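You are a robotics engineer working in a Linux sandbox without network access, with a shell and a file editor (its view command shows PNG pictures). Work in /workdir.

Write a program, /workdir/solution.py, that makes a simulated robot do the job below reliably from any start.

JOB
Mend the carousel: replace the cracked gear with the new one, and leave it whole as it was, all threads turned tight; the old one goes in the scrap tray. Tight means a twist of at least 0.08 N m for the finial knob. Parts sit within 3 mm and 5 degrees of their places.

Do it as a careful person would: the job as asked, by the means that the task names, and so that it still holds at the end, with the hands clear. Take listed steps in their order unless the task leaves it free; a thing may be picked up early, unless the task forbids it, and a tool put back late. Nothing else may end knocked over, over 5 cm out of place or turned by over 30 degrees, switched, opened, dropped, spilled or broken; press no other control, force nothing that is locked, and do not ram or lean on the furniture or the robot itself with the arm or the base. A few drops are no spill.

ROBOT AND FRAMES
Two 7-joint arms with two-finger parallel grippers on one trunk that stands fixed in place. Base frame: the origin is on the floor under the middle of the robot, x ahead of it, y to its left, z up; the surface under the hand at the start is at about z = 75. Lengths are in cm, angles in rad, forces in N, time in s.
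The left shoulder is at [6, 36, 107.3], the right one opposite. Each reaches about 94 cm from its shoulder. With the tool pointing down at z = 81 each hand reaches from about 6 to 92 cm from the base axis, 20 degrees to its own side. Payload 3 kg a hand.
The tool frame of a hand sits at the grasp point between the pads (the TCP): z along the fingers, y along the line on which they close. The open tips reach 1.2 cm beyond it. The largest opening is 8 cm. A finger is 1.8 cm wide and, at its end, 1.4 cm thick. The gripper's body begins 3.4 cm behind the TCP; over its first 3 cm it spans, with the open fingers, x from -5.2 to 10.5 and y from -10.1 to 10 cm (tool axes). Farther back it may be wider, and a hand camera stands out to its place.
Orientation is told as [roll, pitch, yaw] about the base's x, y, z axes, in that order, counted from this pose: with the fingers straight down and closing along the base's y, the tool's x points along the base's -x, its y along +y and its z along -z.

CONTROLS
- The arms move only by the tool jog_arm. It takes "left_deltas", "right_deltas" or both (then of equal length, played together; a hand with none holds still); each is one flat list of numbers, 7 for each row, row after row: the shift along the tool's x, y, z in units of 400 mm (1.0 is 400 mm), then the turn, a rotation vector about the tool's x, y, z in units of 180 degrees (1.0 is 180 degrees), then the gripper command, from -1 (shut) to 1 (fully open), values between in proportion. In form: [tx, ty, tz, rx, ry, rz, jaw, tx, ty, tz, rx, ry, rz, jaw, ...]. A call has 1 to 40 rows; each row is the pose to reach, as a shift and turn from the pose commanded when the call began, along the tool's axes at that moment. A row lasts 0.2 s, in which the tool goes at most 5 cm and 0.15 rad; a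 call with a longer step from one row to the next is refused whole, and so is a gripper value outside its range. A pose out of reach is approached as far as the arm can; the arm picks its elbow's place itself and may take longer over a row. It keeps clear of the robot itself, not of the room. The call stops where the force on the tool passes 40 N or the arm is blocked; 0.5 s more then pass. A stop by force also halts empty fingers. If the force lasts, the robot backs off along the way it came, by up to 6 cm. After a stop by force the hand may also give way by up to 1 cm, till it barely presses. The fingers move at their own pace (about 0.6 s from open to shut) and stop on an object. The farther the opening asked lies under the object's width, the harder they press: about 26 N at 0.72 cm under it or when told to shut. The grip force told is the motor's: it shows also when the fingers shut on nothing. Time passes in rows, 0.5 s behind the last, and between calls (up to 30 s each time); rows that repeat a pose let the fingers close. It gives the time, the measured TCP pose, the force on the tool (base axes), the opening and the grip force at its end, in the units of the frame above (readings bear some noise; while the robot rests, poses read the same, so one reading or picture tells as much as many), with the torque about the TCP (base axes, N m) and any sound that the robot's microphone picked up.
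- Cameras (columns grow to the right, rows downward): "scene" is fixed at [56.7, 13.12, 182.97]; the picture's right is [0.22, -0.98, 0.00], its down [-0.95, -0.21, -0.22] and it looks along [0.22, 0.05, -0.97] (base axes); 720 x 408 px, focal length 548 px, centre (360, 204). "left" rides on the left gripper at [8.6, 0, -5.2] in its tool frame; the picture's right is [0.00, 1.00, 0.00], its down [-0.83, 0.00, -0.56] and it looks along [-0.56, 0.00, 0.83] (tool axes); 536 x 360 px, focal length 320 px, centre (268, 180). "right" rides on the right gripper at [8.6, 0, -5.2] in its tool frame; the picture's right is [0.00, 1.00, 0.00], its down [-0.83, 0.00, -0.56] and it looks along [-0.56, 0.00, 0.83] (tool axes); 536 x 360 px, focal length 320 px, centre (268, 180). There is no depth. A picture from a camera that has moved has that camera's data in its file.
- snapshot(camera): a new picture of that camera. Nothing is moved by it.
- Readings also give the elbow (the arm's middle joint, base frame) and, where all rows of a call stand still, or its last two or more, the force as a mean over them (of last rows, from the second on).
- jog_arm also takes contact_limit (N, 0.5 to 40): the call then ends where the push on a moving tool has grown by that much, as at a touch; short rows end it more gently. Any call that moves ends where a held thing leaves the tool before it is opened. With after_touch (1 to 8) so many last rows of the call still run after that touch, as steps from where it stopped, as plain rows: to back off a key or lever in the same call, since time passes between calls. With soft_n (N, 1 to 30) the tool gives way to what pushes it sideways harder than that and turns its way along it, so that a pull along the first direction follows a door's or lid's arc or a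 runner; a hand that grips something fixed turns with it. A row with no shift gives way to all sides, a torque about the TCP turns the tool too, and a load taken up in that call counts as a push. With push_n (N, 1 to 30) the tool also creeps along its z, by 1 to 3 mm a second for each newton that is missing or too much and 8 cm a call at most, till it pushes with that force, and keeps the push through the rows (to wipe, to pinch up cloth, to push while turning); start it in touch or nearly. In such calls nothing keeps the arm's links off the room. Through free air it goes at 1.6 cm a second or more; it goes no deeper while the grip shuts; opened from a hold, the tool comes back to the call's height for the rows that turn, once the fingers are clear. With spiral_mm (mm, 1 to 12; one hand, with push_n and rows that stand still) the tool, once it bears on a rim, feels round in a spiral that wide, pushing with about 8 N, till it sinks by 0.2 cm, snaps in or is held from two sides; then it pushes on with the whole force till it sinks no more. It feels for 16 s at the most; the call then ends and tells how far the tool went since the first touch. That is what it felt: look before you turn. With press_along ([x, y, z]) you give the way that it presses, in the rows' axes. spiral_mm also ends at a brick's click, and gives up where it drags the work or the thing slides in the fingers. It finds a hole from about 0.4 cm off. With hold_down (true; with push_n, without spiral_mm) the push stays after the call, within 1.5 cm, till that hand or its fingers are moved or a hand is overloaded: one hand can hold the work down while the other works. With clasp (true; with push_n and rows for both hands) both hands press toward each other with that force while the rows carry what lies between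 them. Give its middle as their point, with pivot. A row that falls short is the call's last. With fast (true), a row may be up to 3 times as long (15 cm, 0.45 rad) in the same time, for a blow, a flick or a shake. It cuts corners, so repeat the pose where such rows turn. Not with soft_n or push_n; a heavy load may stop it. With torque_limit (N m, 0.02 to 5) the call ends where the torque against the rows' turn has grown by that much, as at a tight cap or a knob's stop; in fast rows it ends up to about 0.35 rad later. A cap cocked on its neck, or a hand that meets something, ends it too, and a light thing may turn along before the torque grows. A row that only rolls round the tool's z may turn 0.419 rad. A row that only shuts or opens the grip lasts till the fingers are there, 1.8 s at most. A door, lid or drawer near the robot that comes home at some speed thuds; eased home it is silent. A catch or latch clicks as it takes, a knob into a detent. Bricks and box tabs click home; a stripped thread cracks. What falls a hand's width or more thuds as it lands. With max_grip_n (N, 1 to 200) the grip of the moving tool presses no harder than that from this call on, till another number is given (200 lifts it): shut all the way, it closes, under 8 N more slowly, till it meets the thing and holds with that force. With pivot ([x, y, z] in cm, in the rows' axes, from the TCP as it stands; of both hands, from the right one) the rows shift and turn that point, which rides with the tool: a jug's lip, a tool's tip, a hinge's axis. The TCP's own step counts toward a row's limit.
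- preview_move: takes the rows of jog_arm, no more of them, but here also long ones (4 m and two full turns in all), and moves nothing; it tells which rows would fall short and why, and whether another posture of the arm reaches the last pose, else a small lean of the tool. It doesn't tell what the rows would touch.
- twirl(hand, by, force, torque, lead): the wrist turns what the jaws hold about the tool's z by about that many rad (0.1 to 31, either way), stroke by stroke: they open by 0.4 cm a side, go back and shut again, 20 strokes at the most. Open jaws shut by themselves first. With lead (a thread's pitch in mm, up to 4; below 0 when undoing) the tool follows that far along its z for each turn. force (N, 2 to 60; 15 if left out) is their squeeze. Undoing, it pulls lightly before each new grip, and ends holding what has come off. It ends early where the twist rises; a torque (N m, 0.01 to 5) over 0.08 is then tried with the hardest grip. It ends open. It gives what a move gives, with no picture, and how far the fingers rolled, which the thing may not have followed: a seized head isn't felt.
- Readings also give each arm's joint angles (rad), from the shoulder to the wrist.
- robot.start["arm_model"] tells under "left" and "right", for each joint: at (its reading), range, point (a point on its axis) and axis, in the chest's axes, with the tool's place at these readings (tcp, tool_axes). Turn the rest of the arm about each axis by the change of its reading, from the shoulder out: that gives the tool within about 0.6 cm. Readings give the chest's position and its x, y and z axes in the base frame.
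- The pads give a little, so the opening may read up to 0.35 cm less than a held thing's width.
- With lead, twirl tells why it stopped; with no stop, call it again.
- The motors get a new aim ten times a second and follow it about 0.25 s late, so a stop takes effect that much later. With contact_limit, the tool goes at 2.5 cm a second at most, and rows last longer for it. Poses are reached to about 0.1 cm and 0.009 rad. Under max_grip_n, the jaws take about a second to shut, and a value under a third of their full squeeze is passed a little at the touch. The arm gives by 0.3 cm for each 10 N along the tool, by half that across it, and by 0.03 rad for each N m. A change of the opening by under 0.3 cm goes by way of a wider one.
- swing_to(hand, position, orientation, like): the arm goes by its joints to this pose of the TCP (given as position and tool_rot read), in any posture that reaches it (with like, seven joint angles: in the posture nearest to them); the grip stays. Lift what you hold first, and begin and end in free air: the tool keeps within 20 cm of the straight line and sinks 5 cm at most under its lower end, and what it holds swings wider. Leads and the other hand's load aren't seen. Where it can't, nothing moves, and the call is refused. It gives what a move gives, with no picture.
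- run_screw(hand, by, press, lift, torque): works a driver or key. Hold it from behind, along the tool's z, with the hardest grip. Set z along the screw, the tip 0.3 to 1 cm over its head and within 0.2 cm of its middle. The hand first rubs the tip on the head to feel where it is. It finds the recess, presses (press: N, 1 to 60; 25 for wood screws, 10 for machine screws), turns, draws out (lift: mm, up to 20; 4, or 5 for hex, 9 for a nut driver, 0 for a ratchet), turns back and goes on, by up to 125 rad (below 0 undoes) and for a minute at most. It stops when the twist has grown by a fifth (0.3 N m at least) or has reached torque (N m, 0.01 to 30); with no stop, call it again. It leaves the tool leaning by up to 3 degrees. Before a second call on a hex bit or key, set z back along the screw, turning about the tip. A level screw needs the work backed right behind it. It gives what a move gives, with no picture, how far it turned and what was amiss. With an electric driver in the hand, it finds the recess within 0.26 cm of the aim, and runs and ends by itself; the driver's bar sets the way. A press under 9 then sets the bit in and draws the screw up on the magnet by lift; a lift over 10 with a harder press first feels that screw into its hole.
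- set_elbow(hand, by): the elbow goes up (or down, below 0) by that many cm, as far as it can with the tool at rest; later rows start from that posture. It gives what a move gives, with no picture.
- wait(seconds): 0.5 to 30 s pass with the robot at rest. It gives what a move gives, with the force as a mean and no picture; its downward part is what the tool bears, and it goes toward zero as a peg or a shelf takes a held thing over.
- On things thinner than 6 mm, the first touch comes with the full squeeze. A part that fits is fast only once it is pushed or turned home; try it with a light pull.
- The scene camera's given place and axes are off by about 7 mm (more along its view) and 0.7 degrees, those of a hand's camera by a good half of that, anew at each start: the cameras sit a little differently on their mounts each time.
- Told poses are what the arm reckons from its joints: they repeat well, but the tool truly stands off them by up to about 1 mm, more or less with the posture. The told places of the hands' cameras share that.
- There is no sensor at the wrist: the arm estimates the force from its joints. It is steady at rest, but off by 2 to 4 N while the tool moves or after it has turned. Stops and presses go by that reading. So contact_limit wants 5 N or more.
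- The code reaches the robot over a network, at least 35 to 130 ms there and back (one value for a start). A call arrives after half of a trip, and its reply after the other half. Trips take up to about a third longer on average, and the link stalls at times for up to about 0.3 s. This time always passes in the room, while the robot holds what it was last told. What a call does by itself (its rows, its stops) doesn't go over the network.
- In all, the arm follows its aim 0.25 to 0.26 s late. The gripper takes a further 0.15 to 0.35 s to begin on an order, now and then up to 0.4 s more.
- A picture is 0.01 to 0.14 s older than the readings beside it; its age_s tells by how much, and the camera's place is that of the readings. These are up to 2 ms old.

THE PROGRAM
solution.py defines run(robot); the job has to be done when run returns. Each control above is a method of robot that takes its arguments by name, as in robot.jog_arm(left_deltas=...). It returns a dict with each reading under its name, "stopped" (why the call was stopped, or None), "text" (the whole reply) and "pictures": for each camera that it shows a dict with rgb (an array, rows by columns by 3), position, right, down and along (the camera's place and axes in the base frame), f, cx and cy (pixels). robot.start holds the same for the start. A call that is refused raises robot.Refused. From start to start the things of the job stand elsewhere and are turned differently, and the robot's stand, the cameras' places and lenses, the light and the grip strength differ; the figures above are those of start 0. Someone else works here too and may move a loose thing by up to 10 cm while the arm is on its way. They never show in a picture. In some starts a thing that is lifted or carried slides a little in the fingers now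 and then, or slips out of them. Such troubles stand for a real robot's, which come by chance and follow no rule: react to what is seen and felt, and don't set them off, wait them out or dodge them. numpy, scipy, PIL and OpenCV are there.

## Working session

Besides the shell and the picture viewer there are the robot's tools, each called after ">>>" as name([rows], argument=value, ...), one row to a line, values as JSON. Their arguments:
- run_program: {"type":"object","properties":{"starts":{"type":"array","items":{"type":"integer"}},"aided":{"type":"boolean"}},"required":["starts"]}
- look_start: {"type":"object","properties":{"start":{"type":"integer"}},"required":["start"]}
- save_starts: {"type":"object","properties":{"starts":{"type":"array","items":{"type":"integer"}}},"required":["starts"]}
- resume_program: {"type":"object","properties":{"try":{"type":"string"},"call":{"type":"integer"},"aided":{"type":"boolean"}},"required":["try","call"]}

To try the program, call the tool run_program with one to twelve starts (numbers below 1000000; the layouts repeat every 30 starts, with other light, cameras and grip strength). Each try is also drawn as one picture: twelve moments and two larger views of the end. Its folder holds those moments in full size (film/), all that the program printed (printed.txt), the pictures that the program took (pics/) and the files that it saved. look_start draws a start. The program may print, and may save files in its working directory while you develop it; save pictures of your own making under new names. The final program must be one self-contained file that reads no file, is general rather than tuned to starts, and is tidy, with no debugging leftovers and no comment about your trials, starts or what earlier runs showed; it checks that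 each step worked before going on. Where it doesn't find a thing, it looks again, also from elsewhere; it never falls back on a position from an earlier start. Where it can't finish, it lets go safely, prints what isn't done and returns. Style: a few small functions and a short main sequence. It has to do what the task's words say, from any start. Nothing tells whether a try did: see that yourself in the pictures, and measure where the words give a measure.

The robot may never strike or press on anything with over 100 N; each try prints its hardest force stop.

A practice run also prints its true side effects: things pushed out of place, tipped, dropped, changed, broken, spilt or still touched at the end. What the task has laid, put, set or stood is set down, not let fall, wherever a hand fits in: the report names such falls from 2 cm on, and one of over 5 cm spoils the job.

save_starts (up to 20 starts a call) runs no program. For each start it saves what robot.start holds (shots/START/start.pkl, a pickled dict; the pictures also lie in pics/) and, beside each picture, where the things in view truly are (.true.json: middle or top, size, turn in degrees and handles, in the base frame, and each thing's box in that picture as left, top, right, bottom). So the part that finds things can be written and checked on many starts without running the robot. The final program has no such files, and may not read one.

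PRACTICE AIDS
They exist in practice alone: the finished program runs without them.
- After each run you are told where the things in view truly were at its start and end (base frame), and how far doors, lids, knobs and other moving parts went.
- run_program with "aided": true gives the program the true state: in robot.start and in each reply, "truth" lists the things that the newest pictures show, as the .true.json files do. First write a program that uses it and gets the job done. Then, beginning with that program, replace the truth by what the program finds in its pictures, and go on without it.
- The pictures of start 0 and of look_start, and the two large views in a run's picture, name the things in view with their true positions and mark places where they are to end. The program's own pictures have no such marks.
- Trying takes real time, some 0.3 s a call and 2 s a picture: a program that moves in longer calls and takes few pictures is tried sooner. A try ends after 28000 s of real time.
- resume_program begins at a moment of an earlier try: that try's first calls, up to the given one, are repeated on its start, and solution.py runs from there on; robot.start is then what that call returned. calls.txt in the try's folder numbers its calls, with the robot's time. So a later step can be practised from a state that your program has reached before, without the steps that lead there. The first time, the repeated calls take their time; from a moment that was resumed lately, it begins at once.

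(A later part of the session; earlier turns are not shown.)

```bash
cd /workdir; ls; echo ------; cat lib0.py; echo ------; cat vis.py; echo -----; cat pm.py; echo ----; cat mont.py; cat last.sh
```

```text
last.sh
lib0.py
mont.py
pics
pm.py
runs
shots
solution.py
start0
tab.py
tab.txt
vis.py
------
import numpy as np, cv2, json, pickle
from scipy.spatial.transform import Rotation as Rot
np.set_printoptions(suppress=True,precision=3)
R0=np.diag([-1.,1,-1])
SHOW=['base','gear','canopy','platform','finial']
def rot(r=0,p=0,y=0): return Rot.from_euler('xyz',[r,p,y]).as_matrix()@R0
class Arm:
    def __init__(s,robot,side):
        s.r=robot; s.side=side; s.last=robot.start; s.jaw=1.0; s.sync()
    def sync(s): s.cp=s.pos; s.cR=s.R
    def get(s,k): return np.array(s.last[f'{s.side}_{k}'],float)
    @property
    def pos(s): return s.get('position')
    @property
    def R(s): return rot(*s.get('tool_rot'))
    def rep(s,tag=''):
        l=s.last
        extra=[x for x in l['text'].split('\n') if not x.startswith(('left_','right_','left joints','right joints','chest','time','stops so','stopped in'))]
        print(tag,'t',l['time'],'p',s.pos,'rot',s.get('tool_rot'),'F',s.get('ft_force'),'T',s.get('ft_torque'),'gap',s.get('finger_gap'),'g',s.get('grasp_force'),(l['stopped'] or '')[:60],[e[:80] for e in extra] or '')
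    def move(s,p=None,R=None,gap=None,step=4.0,ang=0.13,hold=0,**kw):
        p=s.cp if p is None else np.array(p,float); R=s.cR if R is None else R
        if gap is not None: s.jaw=gap/4-1
        d=s.cR.T@(p-s.cp); w=Rot.from_matrix(s.cR.T@R).as_rotvec()
        n=int(max(1,np.ceil(np.linalg.norm(d)/step),np.ceil(np.linalg.norm(w)/ang)))
        n=min(n,40-hold)
        rows=[]
        for i in list(range(1,n+1))+[n]*hold: rows+=list(d*i/n/40)+list(w*i/n/np.pi)+[s.jaw]
        s.last=s.r.jog_arm(**{s.side+'_deltas':[float(x) for x in rows]},**kw)
        s.cp,s.cR=p,R
        s.rep('move '+str(p.round(2)))
        if s.last['stopped'] or 'push_n' in kw or 'soft_n' in kw or 'out of reach' in s.last['text']: s.sync()
        return s.last
    def call(s,name,**kw):
        s.last=getattr(s.r,name)(**kw); s.rep(name); s.sync(); return s.last
    def snap(s,name=None,cam=None):
        cam=cam or s.side
        o=s.r.snapshot(camera=cam)
        pic=o['pictures'][cam]
        o['pos']=s.pos; o['R']=s.R; o['gap']=s.get('finger_gap')
        if name: pickle.dump(o,open(name+'.pkl','wb'))
        if 'truth' in o:
            print('    ', ' | '.join(f"{t['name'][:7]} {t['centre']} y{t['yaw']:.0f} t{t['tilt']}" for t in o['truth'] if 'centre' in t and any(w in t['name'] for w in SHOW)))
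        return pic
    def aim(s,target,dist,elev,yaw=0):
        """camera looks at target from dist, at elevation elev (rad), heading yaw"""
        R=rot(0,elev-np.arctan2(.827,.562),yaw)
        along=R@np.array([-.562,0,.827])
        cam=np.array(target)-dist*along
        return cam-R@np.array([8.6,0,-5.2]),R
    def roll(s,ang,dz=0,step=0.4,hold=0,**kw):
        n=int(np.ceil(abs(ang)/step)); rows=[]
        for i in list(range(1,n+1))+[n]*hold: rows+=[0,0,dz*i/n/40,0,0,ang*i/n/np.pi,s.jaw]
        s.last=s.r.jog_arm(**{s.side+'_deltas':[float(x) for x in rows]},**kw)
        s.cp=s.cp+s.cR[:,2]*dz; s.cR=s.cR@Rot.from_rotvec([0,0,ang]).as_matrix()
        s.rep(f'roll {ang}')
        if s.last['stopped'] or 'push_n' in kw or 'soft_n' in kw or 'out of reach' in s.last['text']: s.sync()
        return s.last
------
import numpy as np, cv2, pickle
from lib0 import rot
def proj(pic,P):
    d=np.asarray(P,float)-pic['position']
    z=d@pic['along']
    return np.stack([pic['cx']+pic['f']*(d@pic['right'])/z, pic['cy']+pic['f']*(d@pic['down'])/z],-1)
def plane(pic,o,u,v,ur,vr,res=50,grid=True):
    U,V=np.meshgrid(np.arange(ur[0],ur[1],1/res),np.arange(vr[1],vr[0],-1/res))
    P=np.array(o)+U[...,None]*np.array(u)+V[...,None]*np.array(v)
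    q=(proj(pic,P)-0.5).astype(np.float32)
    im=cv2.remap(pic['rgb'][...,::-1].copy(),q[...,0],q[...,1],cv2.INTER_CUBIC)
    if grid:
        ov=im.copy()
        for a in range(int(np.ceil(ur[0])),int(ur[1])+1):
            x=int((a-ur[0])*res); cv2.line(ov,(x,0),(x,9999),(0,255,255),1); cv2.putText(im,str(a),(x+2,12),0,.4,(0,255,255))
        for a in range(int(np.ceil(vr[0])),int(vr[1])+1):
            y=int((vr[1]-a)*res); cv2.line(ov,(0,y),(9999,y),(0,255,255),1); cv2.putText(im,str(a),(2,y-2),0,.4,(0,255,255))
        im=cv2.addWeighted(im,.75,ov,.25,0)
    return im
-----
import sys, cv2, numpy as np, pickle
# usage: pm.py dir scale cols names...   (name or name:x0,y0,w,h crop in flipped image)
d,sc,cols=sys.argv[1],float(sys.argv[2]),int(sys.argv[3])
ims=[]
for f in sys.argv[4:]:
    n,*c=f.split(':')
    o=pickle.load(open(f'{d}/{n}.pkl','rb')); k,pic=list(o['pictures'].items())[0]
    im=pic['rgb'][...,::-1]
    if pic['down'][2]>0: im=im[::-1,::-1]
    if c: x,y,w=map(int,c[0].split(',')); im=im[y:y+int(w*360/536),x:x+w]
    im=cv2.resize(im,(int(536*sc),int(360*sc)),interpolation=cv2.INTER_CUBIC if sc>=1 or c else cv2.INTER_AREA)
    cv2.putText(im,n,(4,14),0,0.5,(0,255,255),1)
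    ims.append(im)
while len(ims)%cols: ims.append(ims[0]*0)
cv2.imwrite('pics/a.png',np.vstack([np.hstack(ims[i:i+cols]) for i in range(0,len(ims),cols)]))
----
import sys, cv2, numpy as np, glob, os
# usage: mont.py out scale cols files...
out,sc,cols=sys.argv[1],float(sys.argv[2]),int(sys.argv[3])
ims=[]
for f in sys.argv[4:]:
    im=cv2.imread(f)
    if 'scene' not in f and ('left' in f or 'right' in f): im=im[::-1,::-1]
    im=cv2.resize(im,(int(536*sc),int(360*sc)),interpolation=cv2.INTER_CUBIC if sc>=1 else cv2.INTER_AREA)
    cv2.putText(im,f.replace('runs/','').replace('pics/','')[-28:],(4,14),0,0.45,(0,255,255),1)
    ims.append(im)
while len(ims)%cols: ims.append(ims[0]*0)
cv2.imwrite(out,np.vstack([np.hstack(ims[i:i+cols]) for i in range(0,len(ims),cols)]))
D=$(ls -d runs/* | tail -1); date; tail -1 $D/calls.txt; cat $D/printed.txt | sed 's/rot \[[^]]*\]//; s/T \[[^]]*\]//; s/(left hand): the force on the tool//' | tr -s ' ' | cut -c1-${W:-400}
```

```bash
cd /workdir; cat tab.txt; ls runs; ls runs/017_start1; sed -n '/^def run/,$p' solution.py
```

```text
0 L [56.54, 36.97, 110.14] R [63.78, -16.93, 106.19] cam [ 56.7   13.12 182.97] 547.8 320.0 [-0.01, -0.01, 107.3]
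      carousel base [75.5, 21.3, 82.2] [11.6, 11.6, 14.3] -57.0 [75.0, 89.3]
      base lid [75.5, 21.3, 78.6] [11.6, 11.6, 2.0] -57.0 [77.6, 79.6]
      car platform [75.5, 21.3, 82.8] [12.0, 12.0, 6.1] -57.0 [79.7, 85.8]
      striped canopy [75.5, 21.3, 86.5] [12.4, 12.4, 4.2] -57.0 [84.4, 88.6]
      new gear [70.8, 35.1, 75.9] [3.1, 3.1, 1.8] -169.0 [75.0, 76.8]
      finial knob [75.5, 21.3, 89.8] [2.4, 2.4, 2.1] -57.0 [88.7, 90.8]
      scrap tray [81.7, -6.0, 76.5] [13.0, 10.0, 3.0] -65.0 [75.0, 78.0]
1 L [48.29, 33.63, 110.96] R [51.56, -11.5, 112.23] cam [ 55.69 127.19 168.87] 560.5 320.0 [0.0, -0.0, 107.32]
      carousel base [84.8, 22.1, 82.2] [11.6, 11.6, 14.3] -122.0 [75.0, 89.3]
      base lid [84.8, 22.1, 78.6] [11.6, 11.6, 2.0] -122.0 [77.6, 79.6]
      car platform [84.8, 22.1, 82.8] [12.0, 12.0, 6.1] -122.0 [79.7, 85.8]
      striped canopy [84.8, 22.1, 86.5] [12.4, 12.4, 4.2] -122.0 [84.4, 88.6]
      new gear [71.6, 44.0, 75.9] [3.1, 3.1, 1.8] -139.0 [75.0, 76.8]
      finial knob [84.8, 22.1, 89.8] [2.4, 2.4, 2.1] -122.0 [88.7, 90.8]
2 L [60.52, 22.18, 106.13] R [54.16, -23.25, 112.89] cam [ 18.57 -63.03 108.82] 540.2 320.0 [0.0, -0.01, 107.29]
      carousel base [69.0, 5.4, 82.2] [11.6, 11.6, 14.3] -135.0 [75.0, 89.3]
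      base lid [69.0, 5.4, 78.6] [11.6, 11.6, 2.0] -135.0 [77.6, 79.6]
      car platform [69.0, 5.4, 82.8] [12.0, 12.0, 6.1] -135.0 [79.7, 85.8]
      striped canopy [69.0, 5.4, 86.5] [12.4, 12.4, 4.2] -135.0 [84.4, 88.6]
      new gear [81.1, 4.2, 75.9] [3.1, 3.1, 1.8] -137.0 [75.0, 76.8]
      finial knob [69.0, 5.4, 89.8] [2.4, 2.4, 2.1] -135.0 [88.7, 90.8]
      leaflet [97.3, 21.9, 88.3] [42.0, 19.3, 26.5] -92.0 [75.0, 101.5]
      scrap tray [73.8, -14.6, 76.5] [13.0, 10.0, 3.0] -82.0 [75.0, 78.0]
3 L [53.92, 31.31, 111.24] R [56.22, -24.95, 110.33] cam [ 45.8   98.11 174.68] 560.5 320.0 [0.01, 0.01, 107.3]
      carousel base [78.9, 9.5, 82.2] [11.6, 11.6, 14.3] -71.0 [75.0, 89.3]
      base lid [78.9, 9.5, 78.6] [11.6, 11.6, 2.0] -71.0 [77.6, 79.6]
      car platform [78.9, 9.5, 82.8] [12.0, 12.0, 6.1] -71.0 [79.7, 85.8]
      striped canopy [78.9, 9.5, 86.5] [12.4, 12.4, 4.2] -71.0 [84.4, 88.6]
      new gear [84.3, 31.1, 75.9] [3.1, 3.1, 1.8] -112.0 [75.0, 76.8]
      finial knob [78.9, 9.5, 89.8] [2.4, 2.4, 2.1] -71.0 [88.7, 90.8]
4 L [41.16, 34.36, 113.62] R [64.89, -17.81, 106.37] cam [ 54.01  86.76 159.01] 560.5 320.0 [0.01, -0.01, 107.31]
      carousel base [83.5, 19.8, 82.2] [11.6, 11.6, 14.3] -138.0 [75.0, 89.3]
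      base lid [83.5, 19.8, 78.6] [11.6, 11.6, 2.0] -138.0 [77.6, 79.6]
      car platform [83.5, 19.8, 82.8] [12.0, 12.0, 6.1] -138.0 [79.7, 85.8]
      striped canopy [83.5, 19.8, 86.5] [12.4, 12.4, 4.2] -138.0 [84.4, 88.6]
      new gear [85.2, 37.2, 75.9] [3.1, 3.1, 1.8] -119.0 [75.0, 76.8]
      finial knob [83.5, 19.8, 89.8] [2.4, 2.4, 2.1] -138.0 [88.7, 90.8]
      scrap tray [70.4, -6.0, 76.5] [13.0, 10.0, 3.0] -118.0 [75.0, 78.0]
5 L [54.53, 42.98, 113.66] R [49.91, -12.4, 110.7] cam [ 11.23 -83.29 119.21] 560.5 320.0 [-0.02, -0.0, 107.28]
      carousel base [78.7, 18.8, 82.2] [11.6, 11.6, 14.3] -96.0 [75.0, 89.3]
      base lid [78.7, 18.8, 78.6] [11.6, 11.6, 2.0] -96.0 [77.6, 79.6]
      car platform [78.7, 18.8, 82.8] [12.0, 12.0, 6.1] -96.0 [79.7, 85.8]
      striped canopy [78.7, 18.8, 86.5] [12.4, 12.4, 4.2] -96.0 [84.4, 88.6]
      new gear [73.1, 31.7, 75.9] [3.1, 3.1, 1.8] 76.0 [75.0, 76.8]
      finial knob [78.7, 18.8, 89.8] [2.4, 2.4, 2.1] -96.0 [88.7, 90.8]
6 L [43.38, 30.39, 114.88] R [62.48, -19.96, 108.49] cam [-14.48 137.39 181.77] 560.5 320.0 [-0.02, -0.01, 107.31]
      carousel base [80.0, 13.8, 82.2] [11.6, 11.6, 14.3] -66.0 [75.0, 89.3]
      base lid [80.0, 13.8, 78.6] [11.6, 11.6, 2.0] -66.0 [77.6, 79.6]
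      car platform [80.0, 13.8, 82.8] [12.0, 12.0, 6.1] -66.0 [79.7, 85.8]
      striped canopy [80.0, 13.8, 86.5] [12.4, 12.4, 4.2] -66.0 [84.4, 88.6]
      new gear [69.3, 30.0, 75.9] [3.1, 3.1, 1.8] 167.0 [75.0, 76.8]
      finial knob [80.0, 13.8, 89.8] [2.4, 2.4, 2.1] -66.0 [88.7, 90.8]
      scrap tray [75.1, -12.2, 76.5] [13.0, 10.0, 3.0] -115.0 [75.0, 78.0]
7 L [47.35, 33.28, 110.08] R [66.08, -14.78, 116.51] cam [ 51.41 116.39 157.76] 560.5 320.0 [-0.01, -0.0, 107.32]
      carousel base [74.7, 20.0, 82.2] [11.6, 11.6, 14.3] -97.0 [75.0, 89.3]
      base lid [74.7, 20.0, 78.6] [11.6, 11.6, 2.0] -97.0 [77.6, 79.6]
      car platform [74.7, 20.0, 82.8] [12.0, 12.0, 6.1] -97.0 [79.7, 85.8]
      striped canopy [74.7, 20.0, 86.5] [12.4, 12.4, 4.2] -97.0 [84.4, 88.6]
      new gear [72.7, -1.1, 75.9] [3.1, 3.1, 1.8] -72.0 [75.0, 76.8]
      finial knob [74.7, 20.0, 89.8] [2.4, 2.4, 2.1] -97.0 [88.7, 90.8]
8 L [54.29, 25.01, 106.78] R [60.62, -22.27, 106.5] cam [  0.27 -89.72 130.07] 560.5 320.0 [-0.01, -0.0, 107.3]
      carousel base [75.4, 0.6, 82.2] [11.6, 11.6, 14.3] -152.0 [75.0, 89.3]
      base lid [75.4, 0.6, 78.6] [11.6, 11.6, 2.0] -152.0 [77.6, 79.6]
      car platform [75.4, 0.6, 82.8] [12.0, 12.0, 6.1] -152.0 [79.7, 85.8]
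      striped canopy [75.4, 0.6, 86.5] [12.4, 12.4, 4.2] -152.0 [84.4, 88.6]
      new gear [77.0, 14.1, 75.9] [3.1, 3.1, 1.8] 146.0 [75.0, 76.8]
      finial knob [75.4, 0.6, 89.8] [2.4, 2.4, 2.1] -152.0 [88.7, 90.8]
      scrap tray [74.8, -21.4, 76.5] [13.0, 10.0, 3.0] -115.0 [75.0, 78.0]
9 L [53.62, 41.2, 107.44] R [52.59, -15.17, 108.7] cam [  2.16 108.89 118.44] 560.5 320.0 [-0.0, -0.0, 107.3]
      carousel base [68.8, 16.8, 82.2] [11.6, 11.6, 14.3] -126.0 [75.0, 89.3]
      base lid [68.8, 16.8, 78.6] [11.6, 11.6, 2.0] -126.0 [77.6, 79.6]
      car platform [68.8, 16.8, 82.8] [12.0, 12.0, 6.1] -126.0 [79.7, 85.8]
      striped canopy [68.8, 16.8, 86.5] [12.4, 12.4, 4.2] -126.0 [84.4, 88.6]
      new gear [74.4, -2.1, 75.9] [3.1, 3.1, 1.8] 7.0 [75.0, 76.8]
      finial knob [68.8, 16.8, 89.8] [2.4, 2.4, 2.1] -126.0 [88.7, 90.8]
      scrap tray [79.3, -14.8, 76.5] [13.0, 10.0, 3.0] -115.0 [75.0, 78.0]
10 L [45.8, 31.09, 113.37] R [53.89, -20.23, 107.8] cam [-16.28  65.83 154.54] 560.5 320.0 [0.01, 0.0, 107.29]
      carousel base [77.0, 12.3, 82.2] [11.6, 11.6, 14.3] -82.0 [75.0, 89.3]
      base lid [77.0, 12.3, 78.6] [11.6, 11.6, 2.0] -82.0 [77.6, 79.6]
      car platform [77.0, 12.3, 82.8] [12.0, 12.0, 6.1] -82.0 [79.7, 85.8]
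      striped canopy [77.0, 12.3, 86.5] [12.4, 12.4, 4.2] -82.0 [84.4, 88.6]
      new gear [76.2, 27.8, 75.9] [3.1, 3.1, 1.8] 39.0 [75.0, 76.8]
      finial knob [77.0, 12.3, 89.8] [2.4, 2.4, 2.1] -82.0 [88.7, 90.8]
      scrap tray [75.5, -13.0, 76.5] [13.0, 10.0, 3.0] -118.0 [75.0, 78.0]
11 L [53.05, 38.35, 108.55] R [40.87, -3.11, 108.66] cam [ 40.7  -58.71 117.32] 497.8 320.0 [-0.01, -0.01, 107.32]
      carousel base [71.6, 21.9, 82.2] [11.6, 11.6, 14.3] -59.0 [75.0, 89.3]
      base lid [71.6, 21.9, 78.6] [11.6, 11.6, 2.0] -59.0 [77.6, 79.6]
      car platform [71.6, 21.9, 82.8] [12.0, 12.0, 6.1] -59.0 [79.7, 85.8]
      striped canopy [71.6, 21.9, 86.5] [12.4, 12.4, 4.2] -59.0 [84.4, 88.6]
      new gear [67.9, 35.4, 75.9] [3.1, 3.1, 1.8] 22.0 [75.0, 76.8]
      finial knob [71.6, 21.9, 89.8] [2.4, 2.4, 2.1] -59.0 [88.7, 90.8]
12 L [56.76, 40.47, 109.81] R [63.31, -4.2, 113.7] cam [  0.39 -73.76 119.8 ] 560.5 320.0 [-0.0, 0.01, 107.29]
      carousel base [80.9, 28.7, 82.2] [11.6, 11.6, 14.3] -67.0 [75.0, 89.3]
      base lid [80.9, 28.7, 78.6] [11.6, 11.6, 2.0] -67.0 [77.6, 79.6]
      car platform [80.9, 28.7, 82.8] [12.0, 12.0, 6.1] -67.0 [79.7, 85.8]
      striped canopy [80.9, 28.7, 86.5] [12.4, 12.4, 4.2] -67.0 [84.4, 88.6]
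      new gear [69.9, 15.9, 75.9] [3.1, 3.1, 1.8] 174.0 [75.0, 76.8]
      finial knob [80.9, 28.7, 89.8] [2.4, 2.4, 2.1] -67.0 [88.7, 90.8]
      scrap tray [79.2, -5.8, 76.5] [13.0, 10.0, 3.0] -64.0 [75.0, 78.0]
13 L [55.93, 25.67, 112.45] R [55.35, -13.32, 113.16] cam [ 43.89 114.86 155.32] 560.5 320.0 [-0.01, 0.0, 107.31]
      carousel base [80.9, 10.0, 82.2] [11.6, 11.6, 14.3] -101.0 [75.0, 89.3]
      base lid [80.9, 10.0, 78.6] [11.6, 11.6, 2.0] -101.0 [77.6, 79.6]
      car platform [80.9, 10.0, 82.8] [12.0, 12.0, 6.1] -101.0 [79.7, 85.8]
      striped canopy [80.9, 10.0, 86.5] [12.4, 12.4, 4.2] -101.0 [84.4, 88.6]
      new gear [84.0, 23.1, 75.9] [3.1, 3.1, 1.8] 90.0 [75.0, 76.8]
      finial knob [80.9, 10.0, 89.8] [2.4, 2.4, 2.1] -101.0 [88.7, 90.8]
14 L [41.08, 36.15, 112.25] R [52.64, -4.82, 114.11] cam [   6.67 -101.98  189.06] 560.5 320.0 [0.01, -0.01, 107.31]
      carousel base [74.8, 20.9, 82.2] [11.6, 11.6, 14.3] -48.0 [75.0, 89.3]
      base lid [74.8, 20.9, 78.6] [11.6, 11.6, 2.0] -48.0 [77.6, 79.6]
      car platform [74.8, 20.9, 82.8] [12.0, 12.0, 6.1] -48.0 [79.7, 85.8]
      striped canopy [74.8, 20.9, 86.5] [12.4, 12.4, 4.2] -48.0 [84.4, 88.6]
      new gear [87.8, 18.8, 75.9] [3.1, 3.1, 1.8] -109.0 [75.0, 76.8]
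      finial knob [74.8, 20.9, 89.8] [2.4, 2.4, 2.1] -48.0 [88.7, 90.8]
      scrap tray [74.4, -6.0, 76.5] [13.0, 10.0, 3.0] -87.0 [75.0, 78.0]
15 L [39.45, 34.37, 112.49] R [57.34, 0.39, 108.24] cam [  7.21 -74.44 121.27] 560.5 320.0 [-0.0, 0.01, 107.29]
      carousel base [77.6, 28.7, 82.2] [11.6, 11.6, 14.3] -20.0 [75.0, 89.3]
      base lid [77.6, 28.7, 78.6] [11.6, 11.6, 2.0] -20.0 [77.6, 79.6]
      car platform [77.6, 28.7, 82.8] [12.0, 12.0, 6.1] -20.0 [79.7, 85.8]
      striped canopy [77.6, 28.7, 86.5] [12.4, 12.4, 4.2] -20.0 [84.4, 88.6]
      new gear [78.2, 46.5, 75.9] [3.1, 3.1, 1.8] -143.0 [75.0, 76.8]
      finial knob [77.6, 28.7, 89.8] [2.4, 2.4, 2.1] -20.0 [88.7, 90.8]
      scrap tray [83.8, 5.5, 76.5] [13.0, 10.0, 3.0] -100.0 [75.0, 78.0]
16 L [45.79, 28.97, 111.89] R [53.19, -11.71, 109.42] cam [ 56.33 -61.45 121.44] 507.2 320.0 [-0.01, -0.01, 107.3]
      carousel base [81.1, 23.4, 82.2] [11.6, 11.6, 14.3] -67.0 [75.0, 89.3]
      base lid [81.1, 23.4, 78.6] [11.6, 11.6, 2.0] -67.0 [77.6, 79.6]
      car platform [81.1, 23.4, 82.8] [12.0, 12.0, 6.1] -67.0 [79.7, 85.8]
      striped canopy [81.1, 23.4, 86.5] [12.4, 12.4, 4.2] -67.0 [84.4, 88.6]
      new gear [74.0, 34.4, 75.9] [3.1, 3.1, 1.8] -85.0 [75.0, 76.8]
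      finial knob [81.1, 23.4, 89.8] [2.4, 2.4, 2.1] -67.0 [88.7, 90.8]
      scrap tray [71.8, 3.0, 76.5] [13.0, 10.0, 3.0] -64.0 [75.0, 78.0]
17 L [44.59, 26.65, 113.37] R [63.83, -24.21, 109.93] cam [  1.29 112.35 140.71] 560.5 320.0 [0.01, 0.01, 107.3]
      carousel base [73.7, 7.8, 82.2] [11.6, 11.6, 14.3] -111.0 [75.0, 89.3]
      base lid [73.7, 7.8, 78.6] [11.6, 11.6, 2.0] -111.0 [77.6, 79.6]
      car platform [73.7, 7.8, 82.8] [12.0, 12.0, 6.1] -111.0 [79.7, 85.8]
      striped canopy [73.7, 7.8, 86.5] [12.4, 12.4, 4.2] -111.0 [84.4, 88.6]
      new gear [80.8, 20.0, 75.9] [3.1, 3.1, 1.8] -8.0 [75.0, 76.8]
      finial knob [73.7, 7.8, 89.8] [2.4, 2.4, 2.1] -111.0 [88.7, 90.8]
      scrap tray [76.0, -9.8, 76.5] [13.0, 10.0, 3.0] -62.0 [75.0, 78.0]
18 L [48.03, 34.38, 112.61] R [56.39, -13.64, 111.84] cam [ 52.28 -67.92 117.1 ] 469.6 320.0 [-0.0, 0.01, 107.3]
      carousel base [70.1, 17.9, 82.2] [11.6, 11.6, 14.3] -54.0 [75.0, 89.3]
      base lid [70.1, 17.9, 78.6] [11.6, 11.6, 2.0] -54.0 [77.6, 79.6]
      car platform [70.1, 17.9, 82.8] [12.0, 12.0, 6.1] -54.0 [79.7, 85.8]
      striped canopy [70.1, 17.9, 86.5] [12.4, 12.4, 4.2] -54.0 [84.4, 88.6]
      new gear [83.1, 12.9, 75.9] [3.1, 3.1, 1.8] -124.0 [75.0, 76.8]
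      finial knob [70.1, 17.9, 89.8] [2.4, 2.4, 2.1] -54.0 [88.7, 90.8]
      scrap tray [78.3, -11.4, 76.5] [13.0, 10.0, 3.0] -101.0 [75.0, 78.0]
19 L [58.47, 34.37, 114.34] R [50.24, -16.92, 114.63] cam [ 12.76 -52.34 111.02] 518.2 320.0 [0.01, -0.0, 107.3]
      carousel base [79.5, 7.9, 82.2] [11.6, 11.6, 14.3] -109.0 [75.0, 89.3]
      base lid [79.5, 7.9, 78.6] [11.6, 11.6, 2.0] -109.0 [77.6, 79.6]
      car platform [79.5, 7.9, 82.8] [12.0, 12.0, 6.1] -109.0 [79.7, 85.8]
      striped canopy [79.5, 7.9, 86.5] [12.4, 12.4, 4.2] -109.0 [84.4, 88.6]
      new gear [87.0, -7.7, 75.9] [3.1, 3.1, 1.8] -175.0 [75.0, 76.8]
      finial knob [79.5, 7.9, 89.8] [2.4, 2.4, 2.1] -109.0 [88.7, 90.8]
      scrap tray [70.7, -13.5, 76.5] [13.0, 10.0, 3.0] -78.0 [75.0, 78.0]
20 L [45.72, 32.53, 105.68] R [49.87, -14.3, 108.96] cam [ -5.65 -74.27 129.4 ] 560.5 320.0 [-0.01, 0.0, 107.3]
      carousel base [71.5, 17.0, 82.2] [11.6, 11.6, 14.3] -67.0 [75.0, 89.3]
      base lid [71.5, 17.0, 78.6] [11.6, 11.6, 2.0] -67.0 [77.6, 79.6]
      car platform [71.5, 17.0, 82.8] [12.0, 12.0, 6.1] -67.0 [79.7, 85.8]
      striped canopy [71.5, 17.0, 86.5] [12.4, 12.4, 4.2] -67.0 [84.4, 88.6]
      new gear [74.6, 34.7, 75.9] [3.1, 3.1, 1.8] 174.0 [75.0, 76.8]
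      finial knob [71.5, 17.0, 89.8] [2.4, 2.4, 2.1] -67.0 [88.7, 90.8]
      scrap tray [78.7, -7.4, 76.5] [13.0, 10.0, 3.0] -61.0 [75.0, 78.0]
21 L [49.9, 36.02, 110.39] R [54.34, -17.1, 111.46] cam [ 14.31 -89.25 117.49] 560.5 320.0 [-0.0, 0.01, 107.3]
      carousel base [74.2, 14.7, 82.2] [11.6, 11.6, 14.3] -81.0 [75.0, 89.3]
      base lid [74.2, 14.7, 78.6] [11.6, 11.6, 2.0] -81.0 [77.6, 79.6]
      car platform [74.2, 14.7, 82.8] [12.0, 12.0, 6.1] -81.0 [79.7, 85.8]
      striped canopy [74.2, 14.7, 86.5] [12.4, 12.4, 4.2] -81.0 [84.4, 88.6]
      new gear [68.9, 25.3, 75.9] [3.1, 3.1, 1.8] 167.0 [75.0, 76.8]
      finial knob [74.2, 14.7, 89.8] [2.4, 2.4, 2.1] -81.0 [88.7, 90.8]
      scrap tray [70.6, -9.0, 76.5] [13.0, 10.0, 3.0] 79.0 [75.0, 78.0]
22 L [47.2, 26.81, 110.94] R [53.15, -16.09, 105.83] cam [ -1.81  94.33 166.1 ] 560.5 320.0 [0.01, -0.01, 107.3]
      carousel base [78.7, 16.2, 82.2] [11.6, 11.6, 14.3] -57.0 [75.0, 89.3]
      base lid [78.7, 16.2, 78.6] [11.6, 11.6, 2.0] -57.0 [77.6, 79.6]
      car platform [78.7, 16.2, 82.8] [12.0, 12.0, 6.1] -57.0 [79.7, 85.8]
      striped canopy [78.7, 16.2, 86.5] [12.4, 12.4, 4.2] -57.0 [84.4, 88.6]
      new gear [83.8, 31.7, 75.9] [3.1, 3.1, 1.8] 37.0 [75.0, 76.8]
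      finial knob [78.7, 16.2, 89.8] [2.4, 2.4, 2.1] -57.0 [88.7, 90.8]
      scrap tray [72.7, -7.2, 76.5] [13.0, 10.0, 3.0] -78.0 [75.0, 78.0]
23 L [53.39, 37.6, 105.84] R [61.86, -11.28, 108.21] cam [ 15.65  84.1  116.63] 560.5 320.0 [0.01, 0.0, 107.29]
      carousel base [80.1, 19.9, 82.2] [11.6, 11.6, 14.3] 180.0 [75.0, 89.3]
      base lid [80.1, 19.9, 78.6] [11.6, 11.6, 2.0] 180.0 [77.6, 79.6]
      car platform [80.1, 19.9, 82.8] [12.0, 12.0, 6.1] 180.0 [79.7, 85.8]
      striped canopy [80.1, 19.9, 86.5] [12.4, 12.4, 4.2] 180.0 [84.4, 88.6]
      new gear [81.1, 35.3, 75.9] [3.1, 3.1, 1.8] 111.0 [75.0, 76.8]
      finial knob [80.1, 19.9, 89.8] [2.4, 2.4, 2.1] 180.0 [88.7, 90.8]
      scrap tray [73.3, -9.3, 76.5] [13.0, 10.0, 3.0] -53.0 [75.0, 78.0]
24 L [49.85, 26.15, 108.88] R [59.14, -18.14, 106.09] cam [ 37.78  87.15 170.77] 560.5 320.0 [-0.01, 0.0, 107.31]
      carousel base [81.0, 11.3, 82.2] [11.6, 11.6, 14.3] -129.0 [75.0, 89.3]
      base lid [81.0, 11.3, 78.6] [11.6, 11.6, 2.0] -129.0 [77.6, 79.6]
      car platform [81.0, 11.3, 82.8] [12.0, 12.0, 6.1] -129.0 [79.7, 85.8]
      striped canopy [81.0, 11.3, 86.5] [12.4, 12.4, 4.2] -129.0 [84.4, 88.6]
      new gear [71.0, 29.4, 75.9] [3.1, 3.1, 1.8] 144.0 [75.0, 76.8]
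      finial knob [81.0, 11.3, 89.8] [2.4, 2.4, 2.1] -129.0 [88.7, 90.8]
      scrap tray [78.0, -20.3, 76.5] [13.0, 10.0, 3.0] -76.0 [75.0, 78.0]
25 L [43.55, 30.9, 109.05] R [60.6, -16.93, 109.56] cam [ 19.61 -97.   123.29] 560.5 320.0 [0.01, -0.0, 107.31]
      carousel base [75.0, 15.1, 82.2] [11.6, 11.6, 14.3] -130.0 [75.0, 89.3]
      base lid [75.0, 15.1, 78.6] [11.6, 11.6, 2.0] -130.0 [77.6, 79.6]
      car platform [75.0, 15.1, 82.8] [12.0, 12.0, 6.1] -130.0 [79.7, 85.8]
      striped canopy [75.0, 15.1, 86.5] [12.4, 12.4, 4.2] -130.0 [84.4, 88.6]
      new gear [72.5, 29.7, 75.9] [3.1, 3.1, 1.8] -104.0 [75.0, 76.8]
      finial knob [75.0, 15.1, 89.8] [2.4, 2.4, 2.1] -130.0 [88.7, 90.8]
      scrap tray [83.2, -11.8, 76.5] [13.0, 10.0, 3.0] -91.0 [75.0, 78.0]
26 L [47.72, 31.73, 107.48] R [55.12, -12.15, 115.76] cam [ 39.55 -86.59 155.58] 560.5 320.0 [0.01, 0.01, 107.28]
      carousel base [79.1, 10.1, 82.2] [11.6, 11.6, 14.3] -57.0 [75.0, 89.3]
      base lid [79.1, 10.1, 78.6] [11.6, 11.6, 2.0] -57.0 [77.6, 79.6]
      car platform [79.1, 10.1, 82.8] [12.0, 12.0, 6.1] -57.0 [79.7, 85.8]
      striped canopy [79.1, 10.1, 86.5] [12.4, 12.4, 4.2] -57.0 [84.4, 88.6]
      new gear [64.5, 18.6, 75.9] [3.1, 3.1, 1.8] 170.0 [75.0, 76.8]
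      finial knob [79.1, 10.1, 89.8] [2.4, 2.4, 2.1] -57.0 [88.7, 90.8]
27 L [43.33, 43.93, 113.97] R [48.51, 0.13, 111.7] cam [ 45.68 -92.36 134.12] 560.5 320.0 [-0.01, 0.0, 107.3]
      carousel base [67.9, 26.0, 82.2] [11.6, 11.6, 14.3] -43.0 [75.0, 89.3]
      base lid [67.9, 26.0, 78.6] [11.6, 11.6, 2.0] -43.0 [77.6, 79.6]
      car platform [67.9, 26.0, 82.8] [12.0, 12.0, 6.1] -43.0 [79.7, 85.8]
      striped canopy [67.9, 26.0, 86.5] [12.4, 12.4, 4.2] -43.0 [84.4, 88.6]
      new gear [85.7, 18.2, 75.9] [3.1, 3.1, 1.8] -50.0 [75.0, 76.8]
      finial knob [67.9, 26.0, 89.8] [2.4, 2.4, 2.1] -43.0 [88.7, 90.8]
28 L [55.0, 33.69, 116.2] R [64.13, -25.2, 116.05] cam [ 24.4  -64.94 112.61] 514.0 320.0 [0.01, -0.01, 107.31]
      carousel base [71.7, 12.5, 82.2] [11.6, 11.6, 14.3] -88.0 [75.0, 89.3]
      base lid [71.7, 12.5, 78.6] [11.6, 11.6, 2.0] -88.0 [77.6, 79.6]
      car platform [71.7, 12.5, 82.8] [12.0, 12.0, 6.1] -88.0 [79.7, 85.8]
      striped canopy [71.7, 12.5, 86.5] [12.4, 12.4, 4.2] -88.0 [84.4, 88.6]
      new gear [89.2, 16.7, 75.9] [3.1, 3.1, 1.8] 179.0 [75.0, 76.8]
      finial knob [71.7, 12.5, 89.8] [2.4, 2.4, 2.1] -88.0 [88.7, 90.8]
      scrap tray [73.2, -14.1, 76.5] [13.0, 10.0, 3.0] -73.0 [75.0, 78.0]
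29 L [50.73, 27.39, 112.01] R [57.08, -14.77, 111.1] cam [ 57.82  91.44 148.61] 491.4 320.0 [0.02, -0.01, 107.3]
      carousel base [76.3, 10.9, 82.2] [11.6, 11.6, 14.3] -40.0 [75.0, 89.3]
      base lid [76.3, 10.9, 78.6] [11.6, 11.6, 2.0] -40.0 [77.6, 79.6]
      car platform [76.3, 10.9, 82.8] [12.0, 12.0, 6.1] -40.0 [79.7, 85.8]
      striped canopy [76.3, 10.9, 86.5] [12.4, 12.4, 4.2] -40.0 [84.4, 88.6]
      new gear [62.9, 20.9, 75.9] [3.1, 3.1, 1.8] -51.0 [75.0, 76.8]
      finial knob [76.3, 10.9, 89.8] [2.4, 2.4, 2.1] -40.0 [88.7, 90.8]
      scrap tray [73.7, -12.1, 76.5] [13.0, 10.0, 3.0] -128.0 [75.0, 78.0]
{(408, 720, 3)}
003_start0
004_start0
005_start0
006_start0
007_start0
008_start0
009_start0
010_start0
011_start0
012_start0
013_start0
014_start0
015_start0
016_start0
017_start1
017_start12
017_start14
017_start15
017_start19
017_start2
017_start21
017_start28
017_start7
017_start9
b1.pkl
b2.pkl
b3.pkl
calls.txt
film
film.png
pics
printed.txt
r0.pkl
s1.pkl
s2.pkl
solution.py
v0.pkl
v1.pkl
v2.pkl
v3.pkl
def run(robot):
    L=Arm(robot,'left'); Rr=Arm(robot,'right'); Z=np.array([0,0,1.])
    t={t['name']:t for t in robot.start['truth'] if 'centre' in t}
    C=np.array(t['striped canopy']['centre'])*[1,1,0]
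    Rr.move([55,-30,110],rot(0,0,1.6)); Rr.move([62,-30,108],rot(0,np.radians(42),np.pi)); Rr.snap('r0')
    Rr.move([50,-45,108]); 
    L.last=Rr.last
    RB=rot(0,np.radians(42),-np.pi)
    L.move([58,33,110],rot(0,0,-1.6)); L.move([68,36,108],RB); L.snap('s1')
    L.move([70,2,108]); L.snap('s2')
    L.move(C+104*Z-[4,0,0]); L.snap('b1')
    L.move(C+93.5*Z-[4,0,0]); L.snap('b2')
    L.move(gap=2,hold=1); L.snap('b3')
    for i,y in enumerate((-np.pi,-np.pi/2,0,np.pi/2)):
        L.move(C+93.5*Z-[1,0,0],rot(0,0,y),gap=8,ang=0.14); L.snap(f'v{i}')
    print(' '*2500)
```

```bash
cd /workdir; cat > pm2.py <<'E'
import sys, cv2, numpy as np, pickle
# usage: pm2.py scale cols file.pkl[:x,y,w]...
sc,cols=float(sys.argv[1]),int(sys.argv[2])
ims=[]
for f in sys.argv[3:]:
    n,*c=f.split(':')
    o=pickle.load(open(n,'rb')); pic=list(o['pictures'].values())[0] if 'pictures' in o else o
    im=pic['rgb'][...,::-1]
    im=im[::-1,::-1] if pic['down'][0]>0 else im
    if c: x,y,w=map(int,c[0].split(',')); im=im[y:y+int(w*360/536),x:x+w]
    im=cv2.resize(im,(int(536*sc),int(360*sc)),interpolation=cv2.INTER_CUBIC if sc>=1 or c else cv2.INTER_AREA)
    cv2.putText(im,n.replace('runs/','')[:-4],(4,14),0,0.45,(0,255,255),1)
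    ims.append(im)
while len(ims)%cols: ims.append(ims[0]*0)
cv2.imwrite('pics/a.png',np.vstack([np.hstack(ims[i:i+cols]) for i in range(0,len(ims),cols)]))
E
python pm2.py 0.7 4 $(for s in 1 2 7 9 12; do for n in s1 s2 r0 b1; do echo runs/017_start$s/$n.pkl; done; done)
```

```text
(no output)
```

View /workdir/pics/a.png

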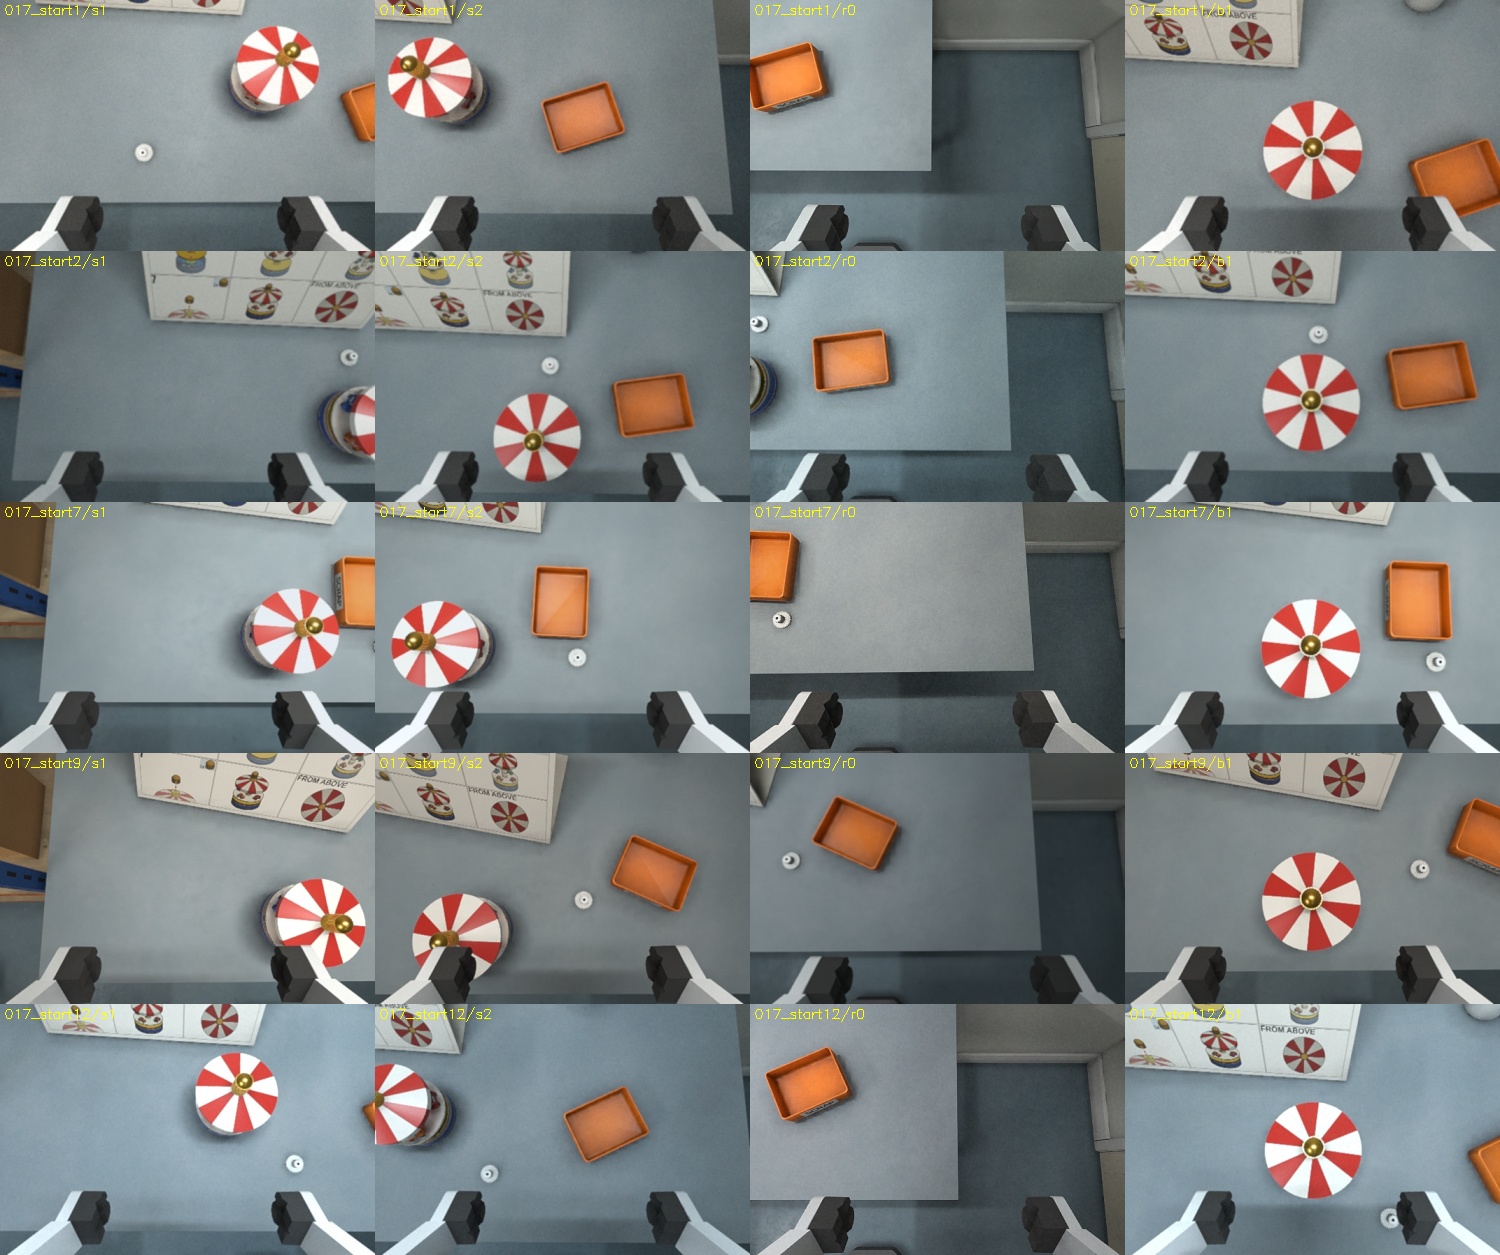

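```bash
cd /workdir; python pm2.py 0.7 4 $(for s in 14 19 ; do for n in s1 s2 b2 b3 v0 v1 v2 v3; do echo runs/017_start$s/$n.pkl; done; done)
```

```text
(no output)
```

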